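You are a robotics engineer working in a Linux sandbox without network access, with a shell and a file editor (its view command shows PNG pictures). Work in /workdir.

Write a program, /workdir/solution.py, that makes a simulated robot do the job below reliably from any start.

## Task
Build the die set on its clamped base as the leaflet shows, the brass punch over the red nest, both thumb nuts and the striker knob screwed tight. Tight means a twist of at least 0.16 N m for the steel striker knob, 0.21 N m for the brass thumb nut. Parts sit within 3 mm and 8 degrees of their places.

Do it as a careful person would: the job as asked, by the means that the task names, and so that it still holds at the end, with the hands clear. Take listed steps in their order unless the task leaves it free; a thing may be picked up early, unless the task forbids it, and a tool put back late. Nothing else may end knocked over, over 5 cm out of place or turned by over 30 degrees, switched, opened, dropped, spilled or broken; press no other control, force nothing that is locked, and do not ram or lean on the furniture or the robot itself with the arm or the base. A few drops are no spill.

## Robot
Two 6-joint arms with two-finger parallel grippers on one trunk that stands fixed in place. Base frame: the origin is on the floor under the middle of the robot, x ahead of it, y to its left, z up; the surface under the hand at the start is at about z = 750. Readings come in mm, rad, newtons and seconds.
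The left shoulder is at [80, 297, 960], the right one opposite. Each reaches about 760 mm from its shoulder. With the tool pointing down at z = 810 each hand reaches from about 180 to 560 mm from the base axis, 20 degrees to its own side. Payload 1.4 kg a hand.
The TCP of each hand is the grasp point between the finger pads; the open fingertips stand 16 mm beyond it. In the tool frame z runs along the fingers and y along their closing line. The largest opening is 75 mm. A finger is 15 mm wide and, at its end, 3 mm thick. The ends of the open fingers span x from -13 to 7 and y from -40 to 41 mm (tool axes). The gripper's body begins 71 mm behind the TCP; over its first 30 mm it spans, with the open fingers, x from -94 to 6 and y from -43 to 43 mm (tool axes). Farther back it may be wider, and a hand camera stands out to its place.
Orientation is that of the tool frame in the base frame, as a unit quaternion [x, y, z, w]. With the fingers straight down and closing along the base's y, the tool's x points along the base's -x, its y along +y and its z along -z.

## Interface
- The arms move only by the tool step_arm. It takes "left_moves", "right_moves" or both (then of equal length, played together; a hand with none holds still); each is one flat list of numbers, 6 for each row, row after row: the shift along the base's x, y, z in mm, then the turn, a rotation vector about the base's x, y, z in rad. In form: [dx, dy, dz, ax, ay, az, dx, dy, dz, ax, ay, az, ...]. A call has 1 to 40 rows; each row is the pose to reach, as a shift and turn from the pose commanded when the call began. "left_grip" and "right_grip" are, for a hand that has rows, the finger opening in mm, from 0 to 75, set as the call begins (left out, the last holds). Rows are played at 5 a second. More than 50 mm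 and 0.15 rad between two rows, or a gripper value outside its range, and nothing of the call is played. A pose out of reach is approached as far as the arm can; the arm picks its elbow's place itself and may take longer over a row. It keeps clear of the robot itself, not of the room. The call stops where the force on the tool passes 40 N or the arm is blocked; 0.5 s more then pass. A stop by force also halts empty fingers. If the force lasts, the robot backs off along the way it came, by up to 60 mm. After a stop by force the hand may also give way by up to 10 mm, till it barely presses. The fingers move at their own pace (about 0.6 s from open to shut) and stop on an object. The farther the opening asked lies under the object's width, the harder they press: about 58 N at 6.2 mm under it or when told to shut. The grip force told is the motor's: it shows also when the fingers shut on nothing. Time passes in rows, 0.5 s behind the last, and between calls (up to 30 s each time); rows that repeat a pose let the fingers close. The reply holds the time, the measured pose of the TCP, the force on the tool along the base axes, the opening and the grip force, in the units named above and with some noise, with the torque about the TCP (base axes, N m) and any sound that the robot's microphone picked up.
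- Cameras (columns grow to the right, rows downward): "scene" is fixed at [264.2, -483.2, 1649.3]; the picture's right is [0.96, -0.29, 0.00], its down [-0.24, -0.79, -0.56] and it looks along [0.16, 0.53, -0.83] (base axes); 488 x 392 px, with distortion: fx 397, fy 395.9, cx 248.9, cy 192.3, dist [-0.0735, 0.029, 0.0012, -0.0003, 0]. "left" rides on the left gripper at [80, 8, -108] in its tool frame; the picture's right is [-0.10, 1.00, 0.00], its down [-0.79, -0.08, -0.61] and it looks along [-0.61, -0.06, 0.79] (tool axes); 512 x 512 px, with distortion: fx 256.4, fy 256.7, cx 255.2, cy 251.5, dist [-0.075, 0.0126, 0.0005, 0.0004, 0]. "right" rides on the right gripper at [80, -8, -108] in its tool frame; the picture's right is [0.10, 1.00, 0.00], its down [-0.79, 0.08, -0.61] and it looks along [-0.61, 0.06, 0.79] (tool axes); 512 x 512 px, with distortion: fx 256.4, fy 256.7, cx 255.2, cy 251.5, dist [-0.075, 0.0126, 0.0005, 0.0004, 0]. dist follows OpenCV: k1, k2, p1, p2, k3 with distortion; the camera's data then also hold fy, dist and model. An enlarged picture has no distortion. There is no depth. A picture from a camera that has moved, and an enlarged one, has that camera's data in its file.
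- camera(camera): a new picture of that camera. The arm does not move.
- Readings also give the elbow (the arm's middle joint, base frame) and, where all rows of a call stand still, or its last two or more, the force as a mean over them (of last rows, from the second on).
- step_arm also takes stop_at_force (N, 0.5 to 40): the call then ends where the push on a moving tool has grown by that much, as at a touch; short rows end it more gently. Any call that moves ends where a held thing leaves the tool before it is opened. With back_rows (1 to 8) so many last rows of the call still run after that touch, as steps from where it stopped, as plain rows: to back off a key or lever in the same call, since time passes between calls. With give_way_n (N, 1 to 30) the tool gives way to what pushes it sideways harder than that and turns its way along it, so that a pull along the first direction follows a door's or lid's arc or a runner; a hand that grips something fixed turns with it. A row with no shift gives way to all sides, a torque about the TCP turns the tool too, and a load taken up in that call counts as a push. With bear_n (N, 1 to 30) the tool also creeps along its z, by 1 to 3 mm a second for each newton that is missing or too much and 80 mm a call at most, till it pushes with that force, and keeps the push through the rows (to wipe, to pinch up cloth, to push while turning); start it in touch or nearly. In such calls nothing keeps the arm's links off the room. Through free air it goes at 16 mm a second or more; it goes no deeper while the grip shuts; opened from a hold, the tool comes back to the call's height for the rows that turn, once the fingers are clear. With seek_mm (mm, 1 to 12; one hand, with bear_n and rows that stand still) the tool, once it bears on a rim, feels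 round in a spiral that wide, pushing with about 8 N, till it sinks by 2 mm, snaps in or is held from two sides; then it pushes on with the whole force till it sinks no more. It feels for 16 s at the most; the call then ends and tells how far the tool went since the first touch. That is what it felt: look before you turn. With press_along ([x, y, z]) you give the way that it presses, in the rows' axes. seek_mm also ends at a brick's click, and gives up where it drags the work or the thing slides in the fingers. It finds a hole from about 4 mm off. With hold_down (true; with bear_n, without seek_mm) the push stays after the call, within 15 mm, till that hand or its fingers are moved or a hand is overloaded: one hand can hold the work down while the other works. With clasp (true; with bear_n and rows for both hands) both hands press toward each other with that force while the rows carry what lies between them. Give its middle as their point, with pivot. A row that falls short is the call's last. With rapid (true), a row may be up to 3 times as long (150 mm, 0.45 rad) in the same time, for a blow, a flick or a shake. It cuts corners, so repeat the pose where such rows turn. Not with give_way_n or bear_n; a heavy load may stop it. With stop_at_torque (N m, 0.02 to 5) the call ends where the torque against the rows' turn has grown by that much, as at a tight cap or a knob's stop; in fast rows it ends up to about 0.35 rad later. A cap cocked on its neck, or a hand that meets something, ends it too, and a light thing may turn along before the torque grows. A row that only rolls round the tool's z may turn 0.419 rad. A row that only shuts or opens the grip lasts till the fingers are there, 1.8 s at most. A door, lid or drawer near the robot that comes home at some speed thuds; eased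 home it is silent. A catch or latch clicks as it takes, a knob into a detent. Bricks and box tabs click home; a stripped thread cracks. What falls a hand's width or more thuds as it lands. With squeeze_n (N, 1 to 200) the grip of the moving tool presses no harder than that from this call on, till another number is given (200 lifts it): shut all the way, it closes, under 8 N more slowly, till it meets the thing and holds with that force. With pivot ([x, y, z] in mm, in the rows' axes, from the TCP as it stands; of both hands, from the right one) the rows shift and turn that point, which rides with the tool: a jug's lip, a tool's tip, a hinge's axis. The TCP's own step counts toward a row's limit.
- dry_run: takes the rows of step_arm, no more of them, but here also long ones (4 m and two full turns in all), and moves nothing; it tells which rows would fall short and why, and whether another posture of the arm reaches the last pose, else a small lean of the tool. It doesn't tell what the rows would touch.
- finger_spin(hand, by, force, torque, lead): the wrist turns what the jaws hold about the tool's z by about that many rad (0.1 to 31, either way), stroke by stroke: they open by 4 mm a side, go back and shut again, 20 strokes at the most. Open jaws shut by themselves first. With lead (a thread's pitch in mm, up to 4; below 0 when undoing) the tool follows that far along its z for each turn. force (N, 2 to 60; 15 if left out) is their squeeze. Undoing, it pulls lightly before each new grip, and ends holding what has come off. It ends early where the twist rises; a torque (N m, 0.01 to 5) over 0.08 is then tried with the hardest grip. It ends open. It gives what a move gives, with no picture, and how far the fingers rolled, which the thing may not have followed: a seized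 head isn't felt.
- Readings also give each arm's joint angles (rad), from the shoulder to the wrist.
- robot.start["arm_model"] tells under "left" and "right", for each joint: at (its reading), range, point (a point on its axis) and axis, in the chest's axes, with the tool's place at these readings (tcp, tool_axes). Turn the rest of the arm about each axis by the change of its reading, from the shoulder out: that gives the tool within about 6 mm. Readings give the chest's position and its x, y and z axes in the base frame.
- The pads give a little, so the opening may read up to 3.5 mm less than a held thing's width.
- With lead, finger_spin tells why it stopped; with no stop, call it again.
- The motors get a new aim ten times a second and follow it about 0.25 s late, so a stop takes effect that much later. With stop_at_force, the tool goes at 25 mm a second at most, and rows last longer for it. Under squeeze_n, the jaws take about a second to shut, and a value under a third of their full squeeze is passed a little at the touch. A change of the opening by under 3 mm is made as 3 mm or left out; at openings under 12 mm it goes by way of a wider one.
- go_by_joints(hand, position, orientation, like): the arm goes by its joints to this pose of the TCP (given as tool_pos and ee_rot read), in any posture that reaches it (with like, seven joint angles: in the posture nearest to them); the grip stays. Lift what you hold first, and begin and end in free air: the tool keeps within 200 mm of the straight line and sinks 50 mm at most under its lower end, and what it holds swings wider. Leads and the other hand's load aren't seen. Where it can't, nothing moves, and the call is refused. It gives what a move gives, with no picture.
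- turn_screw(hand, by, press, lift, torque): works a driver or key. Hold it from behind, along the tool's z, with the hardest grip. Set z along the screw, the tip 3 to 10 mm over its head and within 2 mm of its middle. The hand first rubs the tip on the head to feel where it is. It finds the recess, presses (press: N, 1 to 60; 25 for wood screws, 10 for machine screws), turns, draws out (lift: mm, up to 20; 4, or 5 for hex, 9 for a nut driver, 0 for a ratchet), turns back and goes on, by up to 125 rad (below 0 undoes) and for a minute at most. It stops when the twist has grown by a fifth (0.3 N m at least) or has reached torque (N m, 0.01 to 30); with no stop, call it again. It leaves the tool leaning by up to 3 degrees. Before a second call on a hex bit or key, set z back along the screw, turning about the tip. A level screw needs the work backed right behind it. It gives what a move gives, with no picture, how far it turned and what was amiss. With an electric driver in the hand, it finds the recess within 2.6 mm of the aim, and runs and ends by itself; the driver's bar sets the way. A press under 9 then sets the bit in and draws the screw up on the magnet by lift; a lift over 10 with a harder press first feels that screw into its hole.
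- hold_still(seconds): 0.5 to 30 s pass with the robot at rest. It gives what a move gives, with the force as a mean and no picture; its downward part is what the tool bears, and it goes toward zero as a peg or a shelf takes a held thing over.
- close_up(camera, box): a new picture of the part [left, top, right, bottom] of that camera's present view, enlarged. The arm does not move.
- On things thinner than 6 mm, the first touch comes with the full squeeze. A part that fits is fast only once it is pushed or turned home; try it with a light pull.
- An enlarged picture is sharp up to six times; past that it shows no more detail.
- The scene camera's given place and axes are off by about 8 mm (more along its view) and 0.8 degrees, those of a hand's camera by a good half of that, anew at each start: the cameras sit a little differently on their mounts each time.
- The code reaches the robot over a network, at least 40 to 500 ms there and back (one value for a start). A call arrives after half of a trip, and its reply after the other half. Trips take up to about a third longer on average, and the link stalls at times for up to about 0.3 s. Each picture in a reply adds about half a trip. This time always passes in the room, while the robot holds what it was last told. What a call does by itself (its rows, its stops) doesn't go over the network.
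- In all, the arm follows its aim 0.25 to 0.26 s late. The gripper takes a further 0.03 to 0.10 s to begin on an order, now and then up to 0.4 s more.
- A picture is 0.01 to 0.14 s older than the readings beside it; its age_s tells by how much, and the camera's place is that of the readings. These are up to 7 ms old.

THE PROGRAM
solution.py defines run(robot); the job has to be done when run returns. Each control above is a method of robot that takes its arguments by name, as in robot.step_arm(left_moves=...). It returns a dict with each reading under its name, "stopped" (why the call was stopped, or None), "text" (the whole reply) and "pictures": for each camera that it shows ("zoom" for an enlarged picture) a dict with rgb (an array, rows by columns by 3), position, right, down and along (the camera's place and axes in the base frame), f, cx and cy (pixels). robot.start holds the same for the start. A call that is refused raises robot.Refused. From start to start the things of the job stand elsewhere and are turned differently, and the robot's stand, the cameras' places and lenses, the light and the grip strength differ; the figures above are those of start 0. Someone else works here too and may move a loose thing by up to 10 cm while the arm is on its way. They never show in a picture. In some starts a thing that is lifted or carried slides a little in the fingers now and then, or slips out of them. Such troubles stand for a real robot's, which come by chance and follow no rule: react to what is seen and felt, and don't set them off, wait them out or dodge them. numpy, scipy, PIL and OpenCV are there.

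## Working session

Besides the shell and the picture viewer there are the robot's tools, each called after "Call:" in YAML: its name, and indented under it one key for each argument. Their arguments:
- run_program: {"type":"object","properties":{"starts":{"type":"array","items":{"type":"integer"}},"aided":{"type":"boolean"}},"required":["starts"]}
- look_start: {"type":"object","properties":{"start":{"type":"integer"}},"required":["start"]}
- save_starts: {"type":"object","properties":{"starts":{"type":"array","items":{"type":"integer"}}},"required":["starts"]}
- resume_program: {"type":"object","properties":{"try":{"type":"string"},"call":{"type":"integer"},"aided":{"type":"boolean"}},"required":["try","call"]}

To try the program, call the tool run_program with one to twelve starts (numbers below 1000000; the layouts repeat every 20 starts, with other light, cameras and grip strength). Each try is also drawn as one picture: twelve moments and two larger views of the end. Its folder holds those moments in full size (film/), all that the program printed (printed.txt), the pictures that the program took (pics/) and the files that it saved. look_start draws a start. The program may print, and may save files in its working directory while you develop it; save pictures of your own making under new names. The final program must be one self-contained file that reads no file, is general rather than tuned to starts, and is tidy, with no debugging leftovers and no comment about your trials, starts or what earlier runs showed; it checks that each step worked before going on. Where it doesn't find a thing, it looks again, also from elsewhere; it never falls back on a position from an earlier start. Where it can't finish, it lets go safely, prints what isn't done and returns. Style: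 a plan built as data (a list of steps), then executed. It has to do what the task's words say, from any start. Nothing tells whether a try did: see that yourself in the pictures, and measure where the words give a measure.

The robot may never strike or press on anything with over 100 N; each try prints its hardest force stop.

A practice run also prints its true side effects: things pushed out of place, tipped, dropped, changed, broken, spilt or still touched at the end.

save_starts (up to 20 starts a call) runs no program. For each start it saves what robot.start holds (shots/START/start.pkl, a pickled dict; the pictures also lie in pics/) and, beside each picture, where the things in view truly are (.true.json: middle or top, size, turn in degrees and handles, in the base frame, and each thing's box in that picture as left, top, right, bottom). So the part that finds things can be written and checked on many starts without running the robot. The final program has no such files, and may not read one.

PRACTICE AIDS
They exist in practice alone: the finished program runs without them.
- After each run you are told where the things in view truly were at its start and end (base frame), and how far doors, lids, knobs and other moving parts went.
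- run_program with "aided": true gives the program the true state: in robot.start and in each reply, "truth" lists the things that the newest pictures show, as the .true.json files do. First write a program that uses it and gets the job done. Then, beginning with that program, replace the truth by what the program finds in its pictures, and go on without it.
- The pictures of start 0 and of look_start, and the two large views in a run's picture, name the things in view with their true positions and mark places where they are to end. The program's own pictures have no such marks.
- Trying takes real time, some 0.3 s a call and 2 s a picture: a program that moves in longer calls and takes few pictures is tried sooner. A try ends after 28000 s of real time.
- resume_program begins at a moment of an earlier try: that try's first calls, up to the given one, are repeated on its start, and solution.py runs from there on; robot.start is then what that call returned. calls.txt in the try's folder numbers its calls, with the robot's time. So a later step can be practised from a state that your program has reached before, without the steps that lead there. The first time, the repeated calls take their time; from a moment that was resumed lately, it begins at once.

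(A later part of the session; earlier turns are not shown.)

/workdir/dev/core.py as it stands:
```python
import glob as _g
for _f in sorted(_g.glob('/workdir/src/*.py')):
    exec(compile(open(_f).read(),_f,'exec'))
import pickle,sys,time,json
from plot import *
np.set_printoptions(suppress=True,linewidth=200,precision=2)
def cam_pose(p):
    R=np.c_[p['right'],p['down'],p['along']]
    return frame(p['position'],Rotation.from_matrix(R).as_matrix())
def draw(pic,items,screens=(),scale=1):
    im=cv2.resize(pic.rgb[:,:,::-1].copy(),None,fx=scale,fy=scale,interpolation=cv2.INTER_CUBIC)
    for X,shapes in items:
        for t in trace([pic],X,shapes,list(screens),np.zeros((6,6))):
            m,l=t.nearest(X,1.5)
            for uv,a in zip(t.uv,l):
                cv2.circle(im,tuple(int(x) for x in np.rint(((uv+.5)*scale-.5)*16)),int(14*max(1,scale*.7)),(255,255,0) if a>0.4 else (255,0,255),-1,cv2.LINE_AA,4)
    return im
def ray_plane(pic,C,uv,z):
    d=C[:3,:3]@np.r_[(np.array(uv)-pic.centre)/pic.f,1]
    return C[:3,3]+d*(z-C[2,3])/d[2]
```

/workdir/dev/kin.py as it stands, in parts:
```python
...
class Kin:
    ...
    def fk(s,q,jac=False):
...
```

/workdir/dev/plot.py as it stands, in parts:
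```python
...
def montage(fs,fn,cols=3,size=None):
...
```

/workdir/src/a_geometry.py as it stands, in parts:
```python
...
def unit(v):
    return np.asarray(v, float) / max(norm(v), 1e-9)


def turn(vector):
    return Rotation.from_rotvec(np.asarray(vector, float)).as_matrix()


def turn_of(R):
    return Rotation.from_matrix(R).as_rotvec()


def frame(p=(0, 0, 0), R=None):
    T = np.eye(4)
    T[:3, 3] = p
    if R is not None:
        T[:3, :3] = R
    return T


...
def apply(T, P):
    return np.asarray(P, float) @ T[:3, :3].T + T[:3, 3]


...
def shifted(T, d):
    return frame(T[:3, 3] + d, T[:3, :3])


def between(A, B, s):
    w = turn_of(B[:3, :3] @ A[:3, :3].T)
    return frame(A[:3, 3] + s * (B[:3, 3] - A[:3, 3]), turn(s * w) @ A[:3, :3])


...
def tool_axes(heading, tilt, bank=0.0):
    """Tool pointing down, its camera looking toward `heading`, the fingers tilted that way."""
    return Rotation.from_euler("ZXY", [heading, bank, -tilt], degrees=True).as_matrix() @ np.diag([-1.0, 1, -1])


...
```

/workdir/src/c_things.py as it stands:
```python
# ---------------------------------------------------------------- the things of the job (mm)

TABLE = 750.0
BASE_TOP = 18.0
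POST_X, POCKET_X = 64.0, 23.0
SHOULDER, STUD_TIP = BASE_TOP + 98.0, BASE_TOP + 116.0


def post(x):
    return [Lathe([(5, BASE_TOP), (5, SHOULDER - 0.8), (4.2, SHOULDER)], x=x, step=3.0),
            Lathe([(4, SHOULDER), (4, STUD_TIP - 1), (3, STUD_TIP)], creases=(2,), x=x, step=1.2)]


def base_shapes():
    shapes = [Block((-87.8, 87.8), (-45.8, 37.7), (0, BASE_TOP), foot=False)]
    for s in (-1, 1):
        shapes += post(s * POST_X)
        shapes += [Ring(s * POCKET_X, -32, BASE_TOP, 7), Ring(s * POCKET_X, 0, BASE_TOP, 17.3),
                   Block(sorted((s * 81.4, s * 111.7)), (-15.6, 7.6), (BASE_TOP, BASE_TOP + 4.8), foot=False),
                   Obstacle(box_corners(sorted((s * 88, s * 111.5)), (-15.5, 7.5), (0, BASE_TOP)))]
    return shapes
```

View /workdir/tmp/m.png

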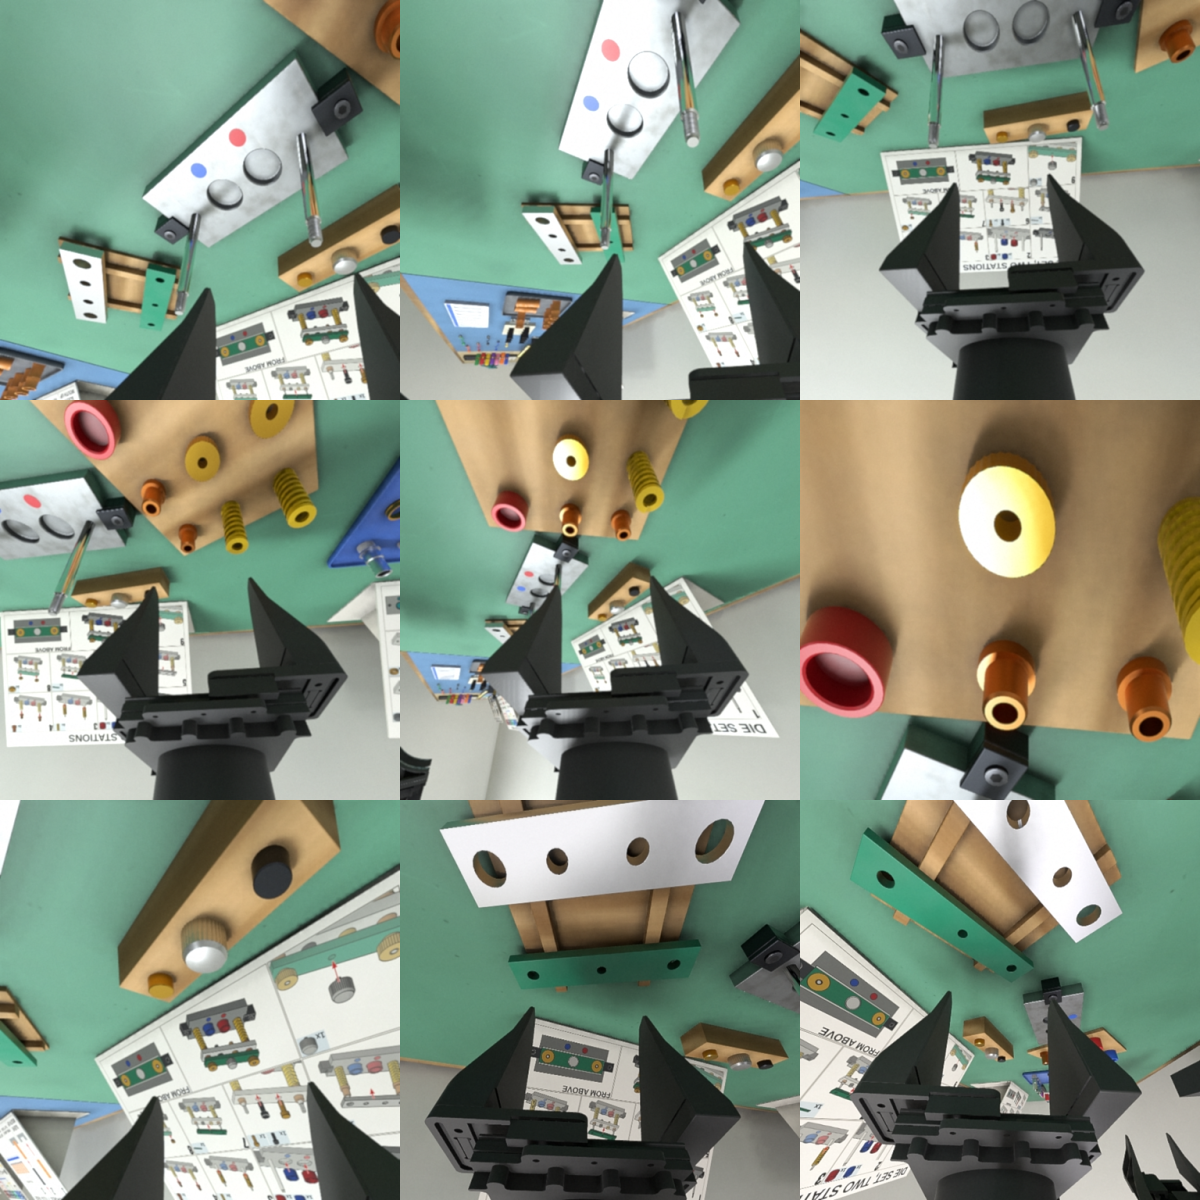

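```bash
cd /workdir/dev && cat > t13.py <<'E'
from core import *
from kin import Kin,pose
for run,st in (('003_start0',0),('005_start5',5),('005_start13',13)):
  L=pickle.load(open(f'../runs/{run}/log.pkl','rb'))
  s=pickle.load(open(f'../shots/{st}/start.pkl','rb'))
  for h in ('left','right'):
    K=Kin(s['arm_model'][h],np.array(s['chest position'])); D=[];Tq=[]
    for n,p,R,r in L:
        if n!=h: continue
        q=np.array(r[h+'_joint angles']); T,J=K.fk(q,True)
        Rm=Rotation.from_quat(r[h+'_ee_rot']).as_matrix()
        e=np.r_[p-r[h+'_tool_pos'],turn_of(R@Rm.T)]
        dq=np.linalg.solve(J,e)
        if np.abs(dq).max()>0.025: continue
        D.append(dq);Tq.append(J.T@np.r_[np.array(r[h+'_ft_force'])/1000,r[h+'_moment']])
    D=np.array(D);Tq=np.array(Tq)
    if len(D)>5: print(run,h,len(D),'kp',np.array([np.polyfit(D[:,i],Tq[:,i],1)[0] for i in range(6)]),'corr',np.array([np.corrcoef(D[:,i],Tq[:,i])[0,1] for i in range(6)]),'band',np.percentile(np.abs(D),75,axis=0)*1000)
S=pickle.load(open('../runs/004_start0/shots.pkl','rb'))
montage([S[i]['pic']['rgb'][:,:,::-1].copy() for i in (62,64)],'../tmp/m.png',2)
E
python3 t13.py
```

```text
Traceback (most recent call last):
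  File "/workdir/dev/t13.py", line 8, in <module>
    for n,p,R,r in L:
        ^^^^^^^
ValueError: not enough values to unpack (expected 4, got 3)
```

View /workdir/tmp/m.png

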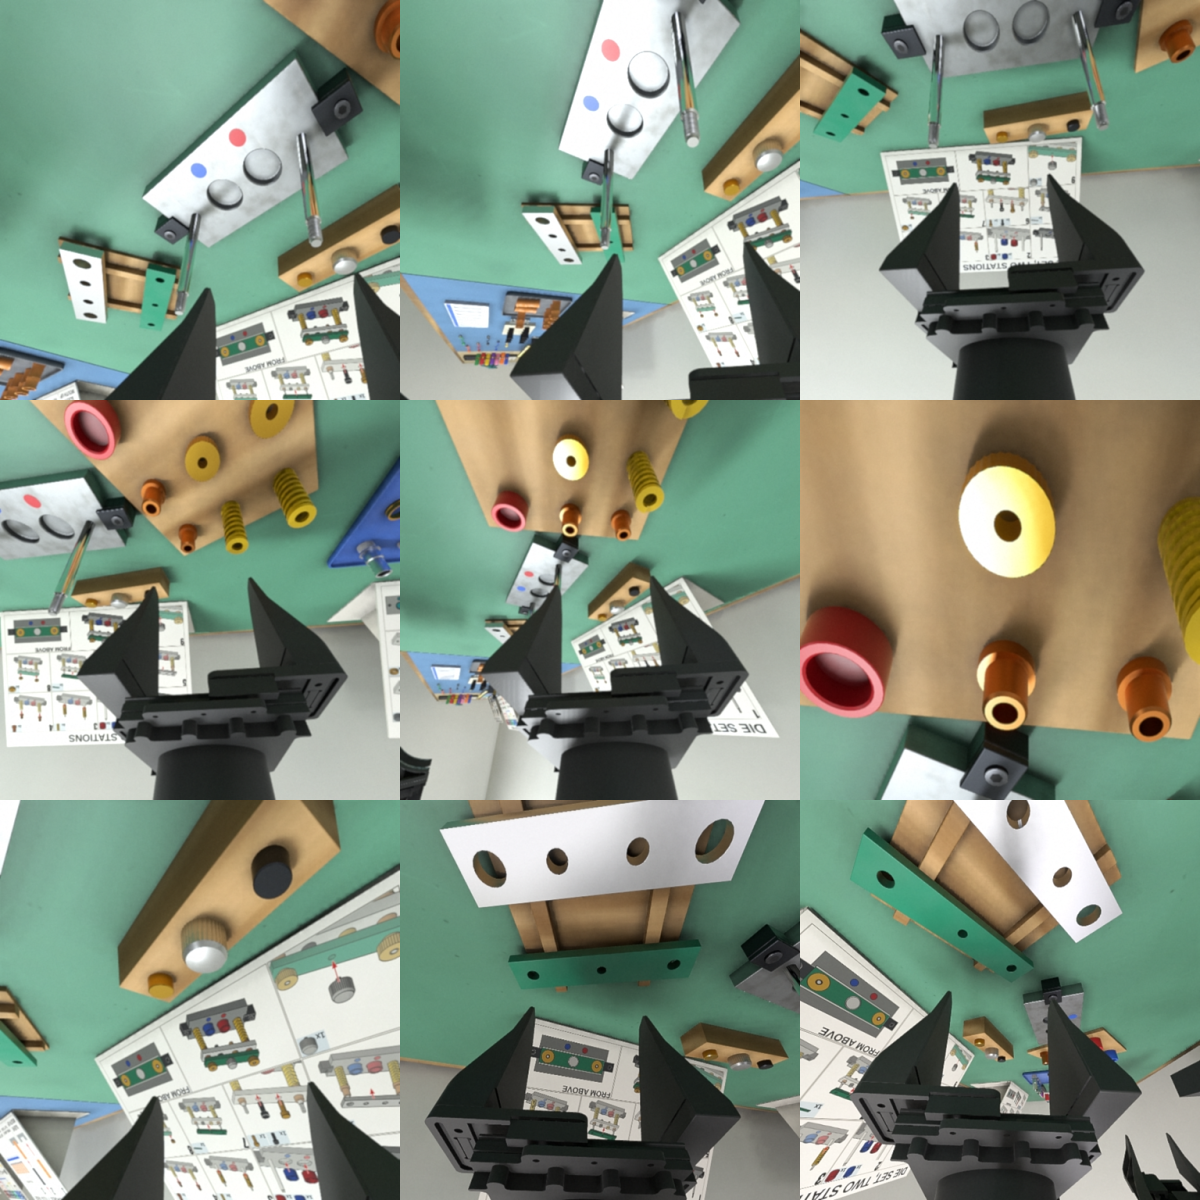

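```bash
cd /workdir/dev && sed -i "s/('003_start0',0),/('004_start0',0),('005_start8',8),/" t13.py && python3 t13.py
```

```text
004_start0 left 15 kp [-137.99   58.76   12.5    29.38    3.23  -11.75] corr [-0.41  0.29  0.04  0.31  0.3  -0.76] band [ 2.04  6.86  8.67 16.84 12.9  12.87]
004_start0 right 14 kp [ 27.27  58.85 -36.45 -15.76 -13.18  -6.4 ] corr [ 0.3   0.62 -0.15 -0.12 -0.56 -0.46] band [ 4.64  8.75  8.67 11.54 10.21 14.67]
005_start8 left 26 kp [-48.28 111.83 -46.97 117.44  -3.06  -6.64] corr [-0.27  0.56 -0.13  0.51 -0.17 -0.37] band [2.04 5.51 7.25 7.59 6.72 8.64]
005_start8 right 28 kp [-46.69 166.28 -53.86  83.08  -3.52  -1.13] corr [-0.26  0.75 -0.15  0.55 -0.27 -0.11] band [ 1.78  4.95  5.66 13.79 10.67 11.69]
005_start5 left 28 kp [ -0.56  89.43 -33.62  47.27  -5.36   0.24] corr [-0.    0.52 -0.1   0.3  -0.31  0.02] band [ 1.73  5.98  7.06 12.76  8.51  9.75]
005_start5 right 26 kp [  -5.74  113.19 -212.66  106.78   -4.56   -6.77] corr [-0.03  0.8  -0.61  0.71 -0.3  -0.41] band [ 1.78  8.02  5.18 14.62  8.93  9.06]
005_start13 left 24 kp [ 15.58  41.02 -65.3  111.29   1.62  -3.71] corr [ 0.08  0.28 -0.24  0.67  0.15 -0.18] band [ 1.47  7.26  6.17 10.06  8.94 10.18]
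005_start13 right 27 kp [   4.97   93.38 -116.98  104.88   -3.08   -0.03] corr [ 0.03  0.63 -0.37  0.65 -0.23 -0.  ] band [ 2.69  8.06  8.61 13.7  10.04 10.67]
```

View /workdir/tmp/m.png

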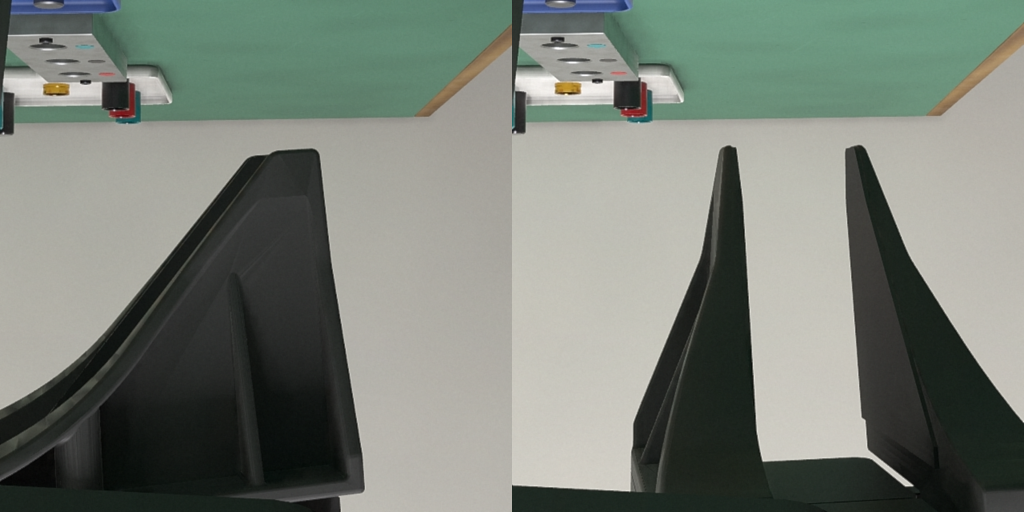

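```bash
cd /workdir/dev && cat > t13.py <<'E'
from core import *
import glob
S=pickle.load(open('../runs/004_start0/shots.pkl','rb'))
fs=sorted(glob.glob('../runs/004_start0/film/*'));print(fs, cv2.imread(fs[0]).shape)
print(glob.glob('../runs/004_start0/*'))
montage([S[i]['pic']['rgb'][:,:,::-1].copy() for i in (61,)]+[fs[-1]],'../tmp/m.png',2)
E
python3 t13.py
```

```text
['../runs/004_start0/film/00_0s.png', '../runs/004_start0/film/01_7s.png', '../runs/004_start0/film/02_19s.png', '../runs/004_start0/film/03_25s.png', '../runs/004_start0/film/04_31s.png', '../runs/004_start0/film/05_36s.png', '../runs/004_start0/film/06_48s.png', '../runs/004_start0/film/07_53s.png', '../runs/004_start0/film/08_61s.png', '../runs/004_start0/film/09_67s.png', '../runs/004_start0/film/10_79s.png', '../runs/004_start0/film/11_83s.png'] (400, 640, 3)
['../runs/004_start0/film', '../runs/004_start0/calls.txt', '../runs/004_start0/solution.py', '../runs/004_start0/printed.txt', '../runs/004_start0/shots.pkl', '../runs/004_start0/pics', '../runs/004_start0/log.pkl', '../runs/004_start0/film.png']
```

View /workdir/tmp/m.png

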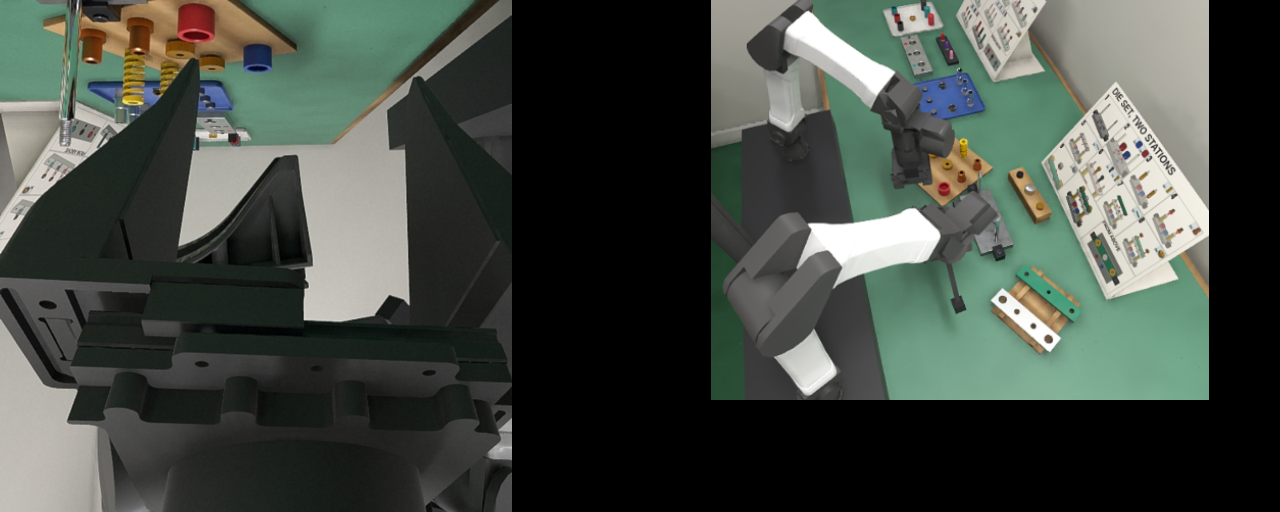

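```bash
cd /workdir && cat > src/d_arm.py <<'E'
# ---------------------------------------------------------------- the arms

JOINTS = [0, 1, 3, 4, 5, 6]
BAND = np.array([2.5, 6.5, 5.5, 11.0, 10.0, 8.0]) * 1e-3  # how far friction keeps a joint off its aim


class Chain:
    """An arm's kinematics, for many postures at once."""

    def __init__(self, model, chest):
        self.at, self.limits, points, axes = (np.array(model[k], float)[JOINTS] for k in ("at", "range", "point", "axis"))
        self.points, self.axes = apply(chest, points), axes @ chest[:3, :3].T / norm(axes, axis=1)[:, None]
        self.tool = chest @ frame(model["tcp"], turn(turn_of(np.array(model["tool_axes"]).T)))
        self.limits[2, 0] = 0.3

    def forward(self, q):
        """Tool poses, and their Jacobians about the tool point."""
        q = np.atleast_2d(q)
        T, places, axes = np.tile(np.eye(4), (len(q), 1, 1)), [], []
        for point, axis, angle in zip(self.points, self.axes, (q - self.at).T):
            places.append(T[:, :3, :3] @ point + T[:, :3, 3])
            axes.append(T[:, :3, :3] @ axis)
            step = np.tile(np.eye(4), (len(q), 1, 1))
            step[:, :3, :3] = turn(np.outer(angle, axis))
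            step[:, :3, 3] = point - step[:, :3, :3] @ point
            T = T @ step
        T = T @ self.tool
        places, axes = np.array(places), np.array(axes)
        return T, np.concatenate([np.cross(axes, T[:, :3, 3] - places), axes], axis=2).transpose(1, 2, 0)

    def pose(self, q):
        return self.forward(q)[0][0]

    def inverse(self, goals):
        """Elbow-up postures for tool poses; NaN where a pose is out of reach."""
        goals = np.reshape(goals, (-1, 4, 4))
        out = goals[:, :2, 3] - 170 * goals[:, :2, 2] - 44 * goals[:, :2, 0] - self.points[0, :2]
        now = self.points[3, :2] - self.points[0, :2]
        q = np.tile([0.0, 0.6, 1.4, 0.8, np.pi / 2, 0.0], (len(goals), 1))
        q[:, 0] = self.at[0] + self.axes[0, 2] * (np.arctan2(out[:, 1], out[:, 0]) - np.arctan2(now[1], now[0]))
        weights, busy = np.array([1, 1, 1, 200, 200, 200.0]), np.arange(len(goals))
        for _ in range(30):
            T, J = self.forward(q[busy])
            G, J = goals[busy], J * weights[:, None]
            miss = np.c_[G[:, :3, 3] - T[:, :3, 3], turn_of(G[:, :3, :3] @ T[:, :3, :3].transpose(0, 2, 1))] * weights
            Jt = J.transpose(0, 2, 1)
            step = np.linalg.solve(Jt @ J + 20 * np.eye(6), Jt @ miss[:, :, None])[:, :, 0]
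            q[busy] += step / np.maximum(1, np.abs(step).max(1, keepdims=True) / 0.4)
            q[:, 2] = np.maximum(q[:, 2], 0.2)
            busy = busy[norm(miss, axis=1) > 0.02]
            if len(busy) == 0:
                break
        q[busy] = np.nan
        return q

    def room(self, q):
        """How far each posture is from the nearest joint limit."""
        return np.nan_to_num(np.minimum(q - self.limits[:, 0], self.limits[:, 1] - q).min(-1), nan=-1.0)


class Arm:
    """One arm. `q` is what the motors read; the joints truly stand at `q + offsets`."""

    def __init__(self, robot, side):
        self.robot, self.side = robot, side
        chest = frame(robot.start["chest position"], turn(turn_of(np.array(robot.start["chest axes"]).T)))
        self.chain = Chain(robot.start["arm_model"][side], chest)
        self.mount = nominal_mount(side)
        self.offsets, self.sag, self.way = np.zeros(6), np.zeros(6), np.zeros(6)
        self.read(robot.start)
        self.aim = self.q.copy()

    def read(self, reply):
        self.reply = reply
        self.q = np.array(reply[self.side + "_joint angles"], float)[JOINTS]
        self.width = reply[self.side + "_width"]
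        pose = frame(reply[self.side + "_tool_pos"], Rotation.from_quat(reply[self.side + "_ee_rot"]).as_matrix())
        self.read_pose = pose

    def tool(self):
        return self.chain.pose(self.q + self.offsets)

    def camera(self):
        return self.tool() @ self.mount

    def postures(self, poses):
        return self.chain.inverse(poses) - self.offsets

    def play(self, aims, grip=None, **options):
        """Send joint aims as rows."""
        for first in range(0, len(aims), 40):
            part = aims[first:first + 40]
            start, poses = self.chain.pose(self.aim), self.chain.forward(part)[0]
            rows = np.c_[poses[:, :3, 3] - start[:3, 3], turn_of(poses[:, :3, :3] @ start[:3, :3].T)]
            call = {self.side + "_moves": rows.ravel().tolist(), **options}
            if grip is not None:
                call[self.side + "_grip"] = float(np.clip(grip, 0, 75))
            self.read(self.robot.step_arm(**call))
            self.aim = np.array(part[-1])
            if self.reply["stopped"]:
                self.aim, self.way = self.q.copy(), np.zeros(6)
                return False
        return True

    def follow(self, path, free=True, **options):
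        """Run through postures, each aim led by the joints' friction. In free air, learn the sag."""
        aims, before, start = [], self.q, self.q
        for q in path:
            self.way = np.where(np.abs(q - before) > 0.05 * BAND, np.sign(q - before), self.way)
            aims.append(q + self.way * BAND + self.sag)
            before = q
        done = self.play(np.array(aims), **options)
        if done and free:
            self.sag += np.clip(path[-1] - self.q, -BAND, BAND)
        return done
E
cat > dev/e1.py <<'E'
from core import *
def run(robot):
    LOG=[]
    for side,s in (('left',1),):
        a=Arm(robot,side)
        def line(T,step=30):
            q1=a.postures(T)[0]; T0=a.tool(); d,ang=gap(T0,T)
            n=int(max(1,np.ceil(d/step),np.ceil(ang/6)))
            return a.postures([between(T0,T,(k+1)/n) for k in range(n)])
        def go(T,tag,step=30,**kw):
            path=line(T,step); a.follow(path,**kw); LOG.append((tag,T,path[-1],a.aim.copy(),a.q.copy(),a.read_pose,{k:v for k,v in a.reply.items() if k not in('pictures','truth')}))
        T=frame((400,330,930),tool_axes(-20,30)); go(T,'big',grip=20); go(T,'rep'); go(T,'rep')
        rng=np.random.default_rng(0)
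        for size in (1,3,10,30):
            for k in range(6):
                G=shifted(T,unit(rng.standard_normal(3))*size*.7); go(G,size,step=8); go(G,'rep')
        # stand still: noise
        for k in range(6):
            a.read(robot.hold_still(seconds=1)); LOG.append(('still',T,a.q,a.aim.copy(),a.q.copy(),a.read_pose,{k:v for k,v in a.reply.items() if k not in('pictures','truth')}))
        # touch the table
        T=frame((330,380,850),tool_axes(0,25)); go(T,'big',grip=0)
        T=frame((330,380,790),tool_axes(0,25)); go(T,'big'); go(T,'rep')
        for z in list(range(786,744,-3))+list(range(750,792,6)):
            G=frame((330,380,z),tool_axes(0,25)); path=a.postures([G])
            a.aim0=a.aim
            a.way=np.sign(path[0]-last) if z!=786 else np.sign(path[0]-a.q); last=path[0]
            a.play(np.array([path[0]+a.way*BAND+a.sag]*2))
            LOG.append(('touch',G,path[0],a.aim.copy(),a.q.copy(),a.read_pose,{k:v for k,v in a.reply.items() if k not in('pictures','truth')}))
        go(frame((330,380,900),tool_axes(0,25)),'big')
        # pictures of the left hand by the right one
        b=Arm(robot,'right'); SH=[]
        def gob(T):
            T0=b.tool(); d,ang=gap(T0,T); n=int(max(1,np.ceil(d/30),np.ceil(ang/6))); q1=b.postures(T)[0]; print(b.chain.room(q1))
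            b.follow(np.linspace(b.q,q1,n+5)[1:])
        gob(frame((330,-230,1000),tool_axes(90,45)))
        for hd,g in ((0,40),(-85,40),(-85,75)):
            go(frame((330,120,940),tool_axes(hd,0)),'big',grip=g); go(frame((330,120,940),tool_axes(hd,0)),'rep')
            r=robot.close_up(camera='right',box=[130,100,382,352]); SH.append((r['pictures']['zoom'],a.read_pose,a.width))
        pickle.dump(SH,open('shots.pkl','wb'))
    pickle.dump(LOG,open('log.pkl','wb'))
E
cat >> src/c_things.py <<'E'


def nominal_mount(side):
    s = 1 if side == "left" else -1
    axes = [[-0.0979 * s, -0.7869, -0.6093], [0.9952, -0.0774 * s, -0.06 * s], [0.0, -0.6123, 0.7907]]
    return frame((80, 7.85 * s, -107.8), turn(turn_of(np.array(axes))))
E
cat > solution.py <<'E'
import sys
sys.path.insert(0,'/workdir/dev')
from e1 import run
E
cd dev && python3 - <<'E'
from core import *
s=pickle.load(open('../shots/0/start.pkl','rb'))
class R: start=s
for side in ('left','right'):
    a=Arm(R,side); print(gap(a.tool(),a.read_pose))
    t=time.time(); Ts=[frame((481,12,890),tool_axes(h,t)) for h in range(-150,151,10) for t in range(0,55,5)]
    q=a.postures(Ts); print(time.time()-t); r=a.chain.room(q).reshape(-1,11)
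    for k,t in enumerate(range(0,55,5)):
        hs=np.arange(-150,151,10)[r[:,k]>0.1]; print(t,hs)
a=Arm(R,'left');print(a.chain.room(a.postures([frame((330,120,940),tool_axes(h,0)) for h in (0,-85)]+[frame((400,330,930),tool_axes(-20,30)),frame((330,380,750),tool_axes(0,25))])))
a=Arm(R,'right');print(a.chain.room(a.postures(frame((330,-230,1000),tool_axes(90,45)))))
E
```

```text
(np.float64(0.42613639911303886), np.float64(0.18533215711116813))
0.04804801940917969
0 []
5 []
10 []
15 [-90 -80 -70 -60 -50 -40 -30 -20 -10   0  10  20]
20 [-100  -90  -80  -70  -60  -50  -40  -30  -20  -10    0   10   20   30]
25 [-110 -100  -90  -80  -70  -60  -50  -40  -30  -20  -10    0   10   20   30   40]
30 [-110 -100  -90  -80  -70  -60  -50  -40  -30  -20  -10    0   10   20   30   40]
35 [-110 -100  -90  -80  -70  -60  -50  -40  -30  -20  -10    0   10   20   30   40]
40 [-110 -100  -90  -80  -70  -60  -50  -40  -30  -20  -10    0   10   20   30   40]
45 [-110 -100  -90  -80  -70  -60  -50  -40  -30  -20  -10    0   10   20   30   40]
50 [-110 -100  -90  -80  -70  -60  -50  -40  -30  -20  -10    0   10   20   30   40]
(np.float64(0.3564368120496541), np.float64(0.101602579289407))
0.03905367851257324
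0 []
5 []
10 []
15 [30 40]
20 [-20 -10   0  10  20  30  40  50  60  70  80  90]
25 [-30 -20 -10   0  10  20  30  40  50  60  70  80  90 100]
30 [-30 -20 -10   0  10  20  30  40  50  60  70  80  90 100]
35 [-30 -20 -10   0  10  20  30  40  50  60  70  80  90 100 110]
40 [-40 -30 -20 -10   0  10  20  30  40  50  60  70  80  90 100 110]
45 [-40 -30 -20 -10   0  10  20  30  40  50  60  70  80  90 100 110]
50 [-40 -30 -20 -10   0  10  20  30  40  50  60  70  80  90 100 110]
[0.31 0.33 0.92 0.48]
[0.15]
```

```bash
cd /workdir && python3 - <<'E'
s=open('src/d_arm.py').read()
s=s.replace('''        self.q = np.array(reply[self.side + "_joint angles"], float)[JOINTS]
        self.width = reply[self.side + "_width"]
        pose = frame(reply[self.side + "_tool_pos"], Rotation.from_quat(reply[self.side + "_ee_rot"]).as_matrix())
        self.read_pose = pose
''','''        self.width = reply[self.side + "_width"]
        q = np.array(reply[self.side + "_joint angles"], float)[JOINTS]
        pose = frame(reply[self.side + "_tool_pos"], Rotation.from_quat(reply[self.side + "_ee_rot"]).as_matrix())
        self.read_pose = pose
        (T,), (J,) = self.chain.forward(q)
        miss = np.r_[pose[:3, 3] - T[:3, 3], turn_of(pose[:3, :3] @ T[:3, :3].T)]
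        J, miss = J / READING_NOISE[:, None], miss / READING_NOISE
        self.q = q + np.linalg.solve(J.T @ J + np.eye(6) / JOINT_NOISE ** 2, J.T @ miss)
''')
s=s.replace('''

class Chain:''','''READING_NOISE, JOINT_NOISE = np.array([0.1, 0.1, 0.1, 5e-4, 5e-4, 5e-4]), 1e-3


class Chain:''',1).replace("off its aim\nREADING","off its aim\nREADING")
open('src/d_arm.py','w').write(s)
E
head -12 src/d_arm.py
```

```text
# ---------------------------------------------------------------- the arms

JOINTS = [0, 1, 3, 4, 5, 6]
BAND = np.array([2.5, 6.5, 5.5, 11.0, 10.0, 8.0]) * 1e-3  # how far friction keeps a joint off its aim
READING_NOISE, JOINT_NOISE = np.array([0.1, 0.1, 0.1, 5e-4, 5e-4, 5e-4]), 1e-3


class Chain:
    """An arm's kinematics, for many postures at once."""

    def __init__(self, model, chest):
        self.at, self.limits, points, axes = (np.array(model[k], float)[JOINTS] for k in ("at", "range", "point", "axis"))
```

Call:
run_program:
  starts: [0]
  aided: true

```text
start 0: the program ran to its end; ended at 99 s after 92 calls; force stops 5, the hardest at 58 N; side effects: none; picture: runs/006_start0/film.png
truly, at the start (base frame, mm): silver punch plate middle [475.0, -261.0, 772.0], turned -61.0 degrees; green backing plate middle [550.0, -220.0, 771.0], turned -61.0 degrees; red nest middle [406.0, 131.0, 771.0], turned -64.0 degrees; yellow die spring middle [469.0, 287.0, 789.0], turned -64.0 degrees; bronze bush middle [517.0, 181.0, 774.0], turned -64.0 degrees; brass punch middle [619.0, -8.0, 775.0], turned -85.0 degrees; blue nest middle [358.0, 232.0, 771.0], turned -64.0 degrees; yellow die spring middle [494.0, 235.0, 789.0], turned -64.0 degrees; bronze bush middle [463.0, 156.0, 774.0], turned -64.0 degrees; black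 punch middle [610.0, 101.0, 775.0], turned -85.0 degrees; steel striker knob middle [614.0, 47.0, 789.0], turned -85.0 degrees; brass thumb nut middle [413.0, 260.0, 766.0], turned -64.0 degrees; brass thumb nut middle [438.0, 208.0, 766.0], turned -64.0 degrees; plate rest middle [515.0, -239.0, 758.0], turned -61.0 degrees; wooden peg board middle [436.0, 207.0, 763.0], turned -64.0 degrees; steel weight middle [460.0, 434.0, 759.0], turned -90.0 degrees
truly, at the end (base frame, mm): silver punch plate middle [475.0, -261.0, 772.0], turned -61.0 degrees; green backing plate middle [550.0, -220.0, 771.0], turned -61.0 degrees; red nest middle [406.0, 131.0, 771.0], turned -64.0 degrees; yellow die spring middle [469.0, 287.0, 789.0], turned -64.0 degrees; bronze bush middle [517.0, 181.0, 774.0], turned -64.0 degrees; brass punch middle [619.0, -8.0, 775.0], turned -85.0 degrees; blue nest middle [358.0, 232.0, 771.0], turned -64.0 degrees; yellow die spring middle [494.0, 235.0, 789.0], turned -64.0 degrees; bronze bush middle [463.0, 156.0, 774.0], turned -64.0 degrees; black punch middle [610.0, 101.0, 775.0], turned -85.0 degrees; steel striker knob middle [614.0, 47.0, 789.0], turned -85.0 degrees; brass thumb nut middle [413.0, 260.0, 766.0], turned -64.0 degrees; brass thumb nut middle [438.0, 208.0, 766.0], turned -64.0 degrees; wooden peg board middle [436.0, 207.0, 763.0], turned -64.0 degrees; plate rest middle [515.0, -239.0, 758.0], turned -61.0 degrees; punch block middle [614.0, 47.0, 767.0], turned -85.0 degrees
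0.1491290409344348
```

```bash
cd /workdir/dev && cat > t13.py <<'E'
from core import *
L=pickle.load(open('../runs/006_start0/log.pkl','rb'))
s=pickle.load(open('../shots/0/start.pkl','rb'))
class R: start=s
a=Arm(R,'left')
np.set_printoptions(precision=1)
for tag,T,qd,aim,q,rp,r in L:
    e=a.chain.pose(q)[:3,3]-T[:3,3]
    print(tag,int(T[2,3]),e,(q-qd)*1e3,(aim-q)*1e3 if tag=='touch' else '',r['left_ft_force'],r['left_moment'] if tag=='touch' else '',r['stopped'] or '')
E
python3 t13.py | cut -c1-190
```

```text
big 930 [-8.8 -0.7 -4.3] [ 3.9  2.4  3.7 31.  16.7 21.7]  [-0.3, 0.5, 2.3]  
rep 930 [ 4.5 -0.4  4.1] [  1.5  -6.2  -2.7 -14.9  -3.4  -0.5]  [-0.2, -0.7, -2.2]  
rep 930 [-0.2 -0.2 -2.8] [-1.1  6.3  3.9 -4.7 -3.   0.6]  [-0.1, -0.8, 2.0]  
1 930 [ 0.7 -0.6  3.6] [ 1.1 -6.2 -6.4  6.2 -2.3 -0.5]  [0.3, 0.2, -2.9]  
rep 930 [-1.5  1.9 -4.4] [-6.5 12.2  0.9  3.  -0.9  0.1]  [-1.4, -0.2, 0.9]  
1 930 [0.3 0.9 0.2] [-2.7 -2.3  3.  -5.1 -0.7 -0.8]  [1.6, 1.5, -1.5]  
rep 930 [2.8 0.2 1.1] [  0.2   8.2 -12.5   2.7  -1.1  -1.9]  [-5.2, 0.4, -2.4]  
1 929 [-0.5  0.8  0.9] [-1.4 -4.8  1.8  0.2  2.1 -2.1]  [4.6, 0.4, 1.8]  
rep 929 [ 2.3 -0.6  1.5] [ 3.8 -0.5 -2.9 -5.6  1.6 -2.4]  [-5.2, 0.0, -1.5]  
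1 930 [-2.3 -0.5 -0.8] [-1.3 -3.8  6.1  2.5 -2.7  2.4]  [5.1, 0.6, 1.0]  
rep 930 [ 0.8  0.1 -0.8] [ 0.8  8.  -6.5  3.7  1.1 -0.7]  [-4.5, -0.4, -1.4]  
1 929 [-1.6  0.7  0.2] [-3.9 -8.5  8.8 -2.9 -3.7 -5.6]  [5.2, -0.3, 1.1]  
rep 929 [ 0.9 -0.5 -0.4] [ 3.2  4.4 -3.2 -0.   2.6 -0.4]  [-5.6, -0.8, -1.5]  
1 929 [-1.3  0.7  0.3] [-1.4 -2.8  0.7  4.5  3.9  5.3]  [4.5, 0.3, 0.9]  
rep 929 [ 1.4 -1.7 -1. ] [ 4.3  7.9 -4.3 -0.9 -2.8 -0.2]  [-4.0, -0.8, -1.1]  
3 929 [1.1 0.9 2.8] [-3.2 -5.3 -3.3 -0.6 -1.9  1.4]  [-0.3, -1.1, -4.2]  
rep 929 [-2.7 -1.1 -4. ] [ 3.3  3.4  9.2 -0.1  2.4 -0.9]  [0.3, 0.9, 1.7]  
3 930 [ 0.1 -0.1  2.2] [ 0.1 -6.8  0.1  0.7 -1.3 -3.8]  [0.3, -0.5, -3.6]  
rep 930 [ 0.7 -0.6 -2.1] [ 1.6  7.8 -0.5 -3.7  0.5  6.6]  [-4.3, 0.5, -1.6]  
3 928 [-0.3 -0.1  0.5] [-0.6 -3.8  2.6 -1.3 -1.5 -0.5]  [4.3, 0.0, 1.0]  
rep 928 [ 0.5 -0.4 -0.8] [ 2.5  3.5 -0.9 -1.4  2.4 -1. ]  [-4.5, -0.7, -1.0]  
3 930 [-1.   1.2 -0.4] [-5.  -4.2  6.2 -3.5 -2.2 -1. ]  [5.3, 1.2, 0.7]  
rep 930 [-0.2  0.4  0.3] [-0.1  0.3 -2.2  3.3  2.8  2.7]  [-4.6, -0.5, -2.0]  
3 929 [-2.3  0.7 -2.7] [-2.5  2.8  4.9  3.5 -0.2 -5.5]  [2.1, 1.1, 2.7]  
rep 929 [ 2.8 -1.3  4.2] [ 2.7 -6.7 -5.3 -4.  -4.5  0.3]  [0.2, 0.9, -2.7]  
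3 931 [ 0.9  1.3 -0.3] [-3.3  5.7 -5.2  1.6  0.   0.4]  [-2.3, -2.2, -1.4]  
rep 931 [-1.8 -0.2 -0.9] [ 1.4 -3.3  5.6  1.   3.9  1.5]  [4.5, 2.8, 1.5]  
10 935 [ 0.5 -0.5  0.3] [ 2.5 -4.4  5.3 -8.1  1.9 -0.4]  [4.0, 1.9, 1.1]  
rep 935 [ 0.3  1.5 -0.8] [-7.4  9.1 -7.8  7.1 -7.2 -3.4]  [-4.6, -2.0, -1.6]  
10 934 [0.3 0.4 0.3] [ 0.7  5.3 -8.7  8.5  4.9  4.8]  [-4.4, -0.3, -1.2]  
rep 934 [-0.3  1.3  0.8] [-1.5 -7.4  5.9 -5.8  4.9 -0.7]  [5.0, 0.8, 1.6]  
10 931 [2.  0.6 0.4] [-1.6  4.5 -5.2 -2.7 -2.2 -1.4]  [-4.3, -1.3, -1.4]  
rep 931 [-2.  -2.2  0.3] [ 5.  -8.7  7.9  0.4 -0.6  0.4]  [4.9, 2.2, 0.9]  
10 935 [-0.4 -0.8 -0.4] [ 2.7 -0.7  2.  -0.5  1.8  3.7]  [5.1, 0.1, 1.3]  
rep 935 [-0.4  0.6 -0.6] [-3.1  2.1 -0.3  1.8 -2.6 -1.1]  [-4.0, -1.9, -2.8]  
10 931 [ 0.6  0.3 -0.4] [-1.3  6.7 -6.7  5.3 -2.3 -4.2]  [-5.1, 0.6, -1.2]  
rep 931 [ 0.4 -0.1  1.2] [ 1.3 -5.1  2.2 -4.   2.2  1.1]  [4.3, 1.2, 0.1]  
10 933 [0.1 0.3 1.2] [-1.8 -3.3 -0.3 -0.2 -1.5  2.4]  [5.3, 1.6, -0.2]  
rep 933 [-1.5 -0.4 -2.9] [ 0.5  7.   1.2  4.2 -0.2  0.8]  [1.0, 1.1, 2.0]  
30 936 [0.4 0.9 1.7] [-0.5 -9.9  5.5 -8.   3.5 -0.7]  [4.5, 0.3, 0.4]  
rep 936 [ 1.8 -1.5  0.6] [  3.6   9.4 -12.4   7.7  -3.9  -0.7]  [-3.6, -0.9, -2.1]  
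30 920 [1.  0.9 1.8] [-3.2 -0.6 -5.9  3.9 -3.9 -7.2]  [-4.5, 0.8, -1.4]  
rep 920 [ 1.2 -0.1 -0.9] [  0.8   1.9   3.3 -10.2   2.3   7.8]  [-0.7, 0.7, 1.4]  
30 947 [0.1 1.3 3. ] [ -2.5 -14.6   6.5  -7.8   2.1  -2.2]  [0.0, -0.7, -2.8]  
rep 947 [-0.7 -1.4  0.1] [ 2.7  2.9 -5.   9.1 -2.2 -0.2]  [-4.9, -0.3, -1.3]  
30 921 [-0.9  1.2  1.8] [-1.9 -1.7 -7.3 12.9  4.1 -1.6]  [0.8, -1.3, 1.8]  
rep 921 [-0.3 -1.1 -3.6] [ 2.2  7.8  5.7 -6.9 -1.5  1.2]  [-0.7, -0.4, 2.0]  
30 936 [1.6 0.3 1.4] [ 0.2 -2.7 -0.2 -6.4  0.5 -0.3]  [-4.8, -0.1, -2.5]  
rep 936 [-0.1  1.9  0.4] [-5.6  1.7 -4.   4.4 -0.5  0.4]  [-4.3, -0.6, -2.1]  
30 936 [-2.3 -0.8 -0.5] [ 0.  -9.3 11.2 -2.8 -2.8 -1.5]  [3.4, 1.8, 1.8]  
rep 936 [ 0.7  0.2 -0.9] [-0.1  4.9 -1.1 -2.3  0.1 -0.8]  [-4.2, -0.8, -1.5]  
still 930 [-19.6   0.9   5.2] [0. 0. 0. 0. 0. 0.]  [-2.3, 0.0, -1.4]  
still 930 [-19.5   0.9   5.2] [0. 0. 0. 0. 0. 0.]  [-2.5, -0.6, -1.3]  
still 930 [-19.5   0.9   5.2] [0. 0. 0. 0. 0. 0.]  [-3.0, -0.9, -0.9]  
still 930 [-19.4   0.9   5.2] [0. 0. 0. 0. 0. 0.]  [-0.9, 0.2, -0.8]  
still 930 [-19.4   0.9   5.2] [0. 0. 0. 0. 0. 0.]  [-1.9, 0.1, -0.8]  
still 930 [-19.4   0.9   5.2] [0. 0. 0. 0. 0. 0.]  [-1.8, -0.2, -0.2]  
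big 850 [-5.6 -0.7 -0.3] [-2.8  0.1 -5.7 32.6 -0.  -7. ]  [-0.9, -0.4, 2.6]  
big 790 [-9.9 -4.  -3.9] [ 4.8  1.2 10.4 24.3  5.7  7.4]  [-0.8, 1.2, 1.2]  
rep 790 [8.3 2.3 3.2] [ -1.    1.7 -11.7 -16.4  -4.1   1.6]  [1.5, -1.4, -1.8]  
touch 786 [-1.  -1.5 -0.7] [ 3.5 -1.5  6.  -4.  -1.4 -2.5] [  2.2   1.8   5.1 -14.4  11.7  -5.3] [0.1, 0.4, 1.6] [-0.12, 0.09, 0.01] 
touch 783 [-0.4 -1.  -0.8] [ 4.6  0.3  5.5 -7.4  2.6 -0.2] [  1.1  -0.    5.6 -10.9   7.7   8.3] [-0.2, -0.3, 1.5] [-0.03, 0.1, -0.01] 
touch 780 [-1.5 -1.6 -0.5] [ 5.9 -4.1  8.5 -4.8  3.3 -1. ] [ -0.2   4.4   2.6 -13.6   7.    9.1] [0.2, 0.8, 2.7] [-0.12, 0.04, -0.1] 
touch 777 [-2.  -1.7 -1.1] [ 5.7 -2.9 11.7 -9.4  3.3 -1. ] [-0.1  3.2 -0.5 -8.9  7.   9.2] [-0.2, 0.5, 3.3] [-0.04, 0.05, -0.05] 
touch 774 [-1.8 -1.  -1.4] [ 3.2 -0.1  9.5 -9.2  2.9  0.3] [ 2.4  0.4  1.7 -9.1  7.4  7.9] [0.6, 0.0, 1.0] [-0.08, 0.07, -0.11] 
touch 771 [-1.4 -0.3 -1. ] [  0.7  -0.9   9.  -10.2   2.   -1.4] [ 4.9  1.2  2.2 -8.2  8.3  9.6] [-1.1, -0.6, 3.1] [-0.01, 0.08, -0.04] 
touch 768 [-2.4 -1.  -0.2] [ 2.4 -6.5 11.  -4.5  2.8 -0.4] [  3.3   6.7   0.2 -13.8   7.5   8.6] [-0.3, 0.5, 2.2] [0.0, 0.04, -0.03] 
touch 765 [-1.4 -0.5 -0.5] [ 2.1 -2.2  7.2 -5.5  2.8 -0.6] [  3.6   2.5   4.  -12.9   7.5   8.8] [-1.4, 0.6, 3.2] [-0.06, 0.08, -0.05] 
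touch 762 [-1.5 -0.6  1.6] [  2.7 -12.6   8.3   1.3   3.9  -0.2] [  3.   12.9   2.8 -19.7   6.4   8.4] [-2.8, -0.9, 15.8] [-0.06, 0.06, -0.05] 
touch 759 [-2.3 -1.3  2.6] [  4.  -17.9   6.4  13.8   3.7   1. ] [  1.7  18.2   4.7 -32.1   6.6   7.2] [-9.4, -1.4, 29.3] [0.01, -0.04, -0.11] 
touch 756 [-1.2 -0.5  7.1] [  1.2 -36.    2.1  31.8   2.9   4.7] [0. 0. 0. 0. 0. 0.] [-8.6, -2.2, 22.8] [0.0, -0.02, 0.0] stopped in row 2 (left hand): the force on the tool passed its limit
touch 753 [-1.1 -0.7 10.1] [  1.1 -48.9  -1.3  49.    1.1   5.2] [0. 0. 0. 0. 0. 0.] [-8.8, -0.9, 23.7] [0.01, -0.08, -0.04] stopped in row 2 (left hand): the force on the tool passed its li
touch 750 [-1.1 -0.7 13.1] [  0.2 -61.   -7.7  72.3  -0.    6.1] [0. 0. 0. 0. 0. 0.] [-8.6, -1.9, 23.3] [0.08, -0.04, 0.0] stopped in row 2 (left hand): the force on the tool passed its limi
touch 747 [-1.  -0.7 16.3] [ -0.7 -75.1 -10.5  89.8  -1.8   5.6] [0. 0. 0. 0. 0. 0.] [-7.9, -1.3, 18.6] [0.02, -0.1, -0.02] stopped in row 2 (left hand): the force on the tool passed its lim
touch 750 [-0.7 -0.5 13.4] [ -2.2 -57.  -19.9  90.3  -3.5   5.8] [0. 0. 0. 0. 0. 0.] [-8.3, -1.6, 20.3] [-0.02, -0.07, -0.03] stopped in row 2 (left hand): the force on the tool passed its l
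touch 756 [-2.7 -1.5  4.3] [ -0.4 -24.1   1.   31.2  -3.1   3.8] [  1.1  11.4  -0.9 -27.5  -6.6 -11.6] [-8.9, 0.7, 30.9] [-0.1, 0.05, -0.02] 
touch 762 [-0.5 -1.1  2.2] [  3.1 -14.6   9.2  -1.9   0.1   1.4] [-2.4  1.9 -9.1  5.6 -9.8 -9.2] [-1.1, 2.2, 6.2] [-0.1, 0.04, -0.01] 
touch 768 [ 0.7 -0.7  1. ] [  3.3  -9.   11.7 -16.9   0.   -0.1] [ -2.7  -3.7 -11.6  20.6  -9.7  -7.8] [0.0, 0.2, -4.3] [0.05, -0.05, 0.04] 
touch 774 [ 0.7 -0.7 -0.3] [  3.   -3.3  12.7 -23.2  -0.   -0.4] [ -2.3  -9.4 -12.6  26.8  -9.7  -7.5] [-0.8, 0.5, -4.6] [0.05, -0.05, 0.08] 
touch 780 [ 0.2 -0.   0. ] [  0.3  -6.2  13.5 -21.1  -0.7  -2.7] [  0.4  -6.5 -13.4  24.8  -9.   -5.1] [0.3, 0.1, -3.4] [0.05, -0.03, 0.05] 
touch 786 [0.6 0.8 0.6] [ -0.9  -6.4   8.7 -14.7   1.4  -2.5] [ 1.5 -6.4 -8.6 18.4  8.9 10.7] [1.5, 0.5, -3.5] [-0.04, -0.09, -0.04] 
big 900 [6.2 3.4 1. ] [ -1.6  -9.5  15.2 -47.8   5.5   2.3]  [1.1, -0.4, -1.9]  
big 940 [-0.6 -3.  -3.9] [  7.1  -1.1  16.2 -24.   -6.3 -12.8]  [-3.5, 1.6, -1.5]  
rep 940 [-3.2 -0.1 -1.9] [ 4.   3.   5.7  5.  -1.1  6. ]  [-5.9, 2.5, -1.1]  
big 940 [-0.5  0.6  0.9] [ 2.4 -4.4  2.9 -0.9  7.7 11.2]  [4.6, -3.3, 0.2]  
rep 940 [ 0.2 -0.8 -0.4] [ 2.2  6.  -5.8  4.2  0.2 -4.5]  [-4.4, 3.1, -1.3]  
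big 940 [-0.1 -0.3  0.2] [-1.4 -6.3  6.1 -7.  -4.6  0.4]  [4.3, -3.3, 0.7]  
rep 940 [-0.3 -0.3  0. ] [ 0.4  5.7 -7.1  7.6 -1.8 -0.7]  [-3.7, 3.7, -2.4]  
```

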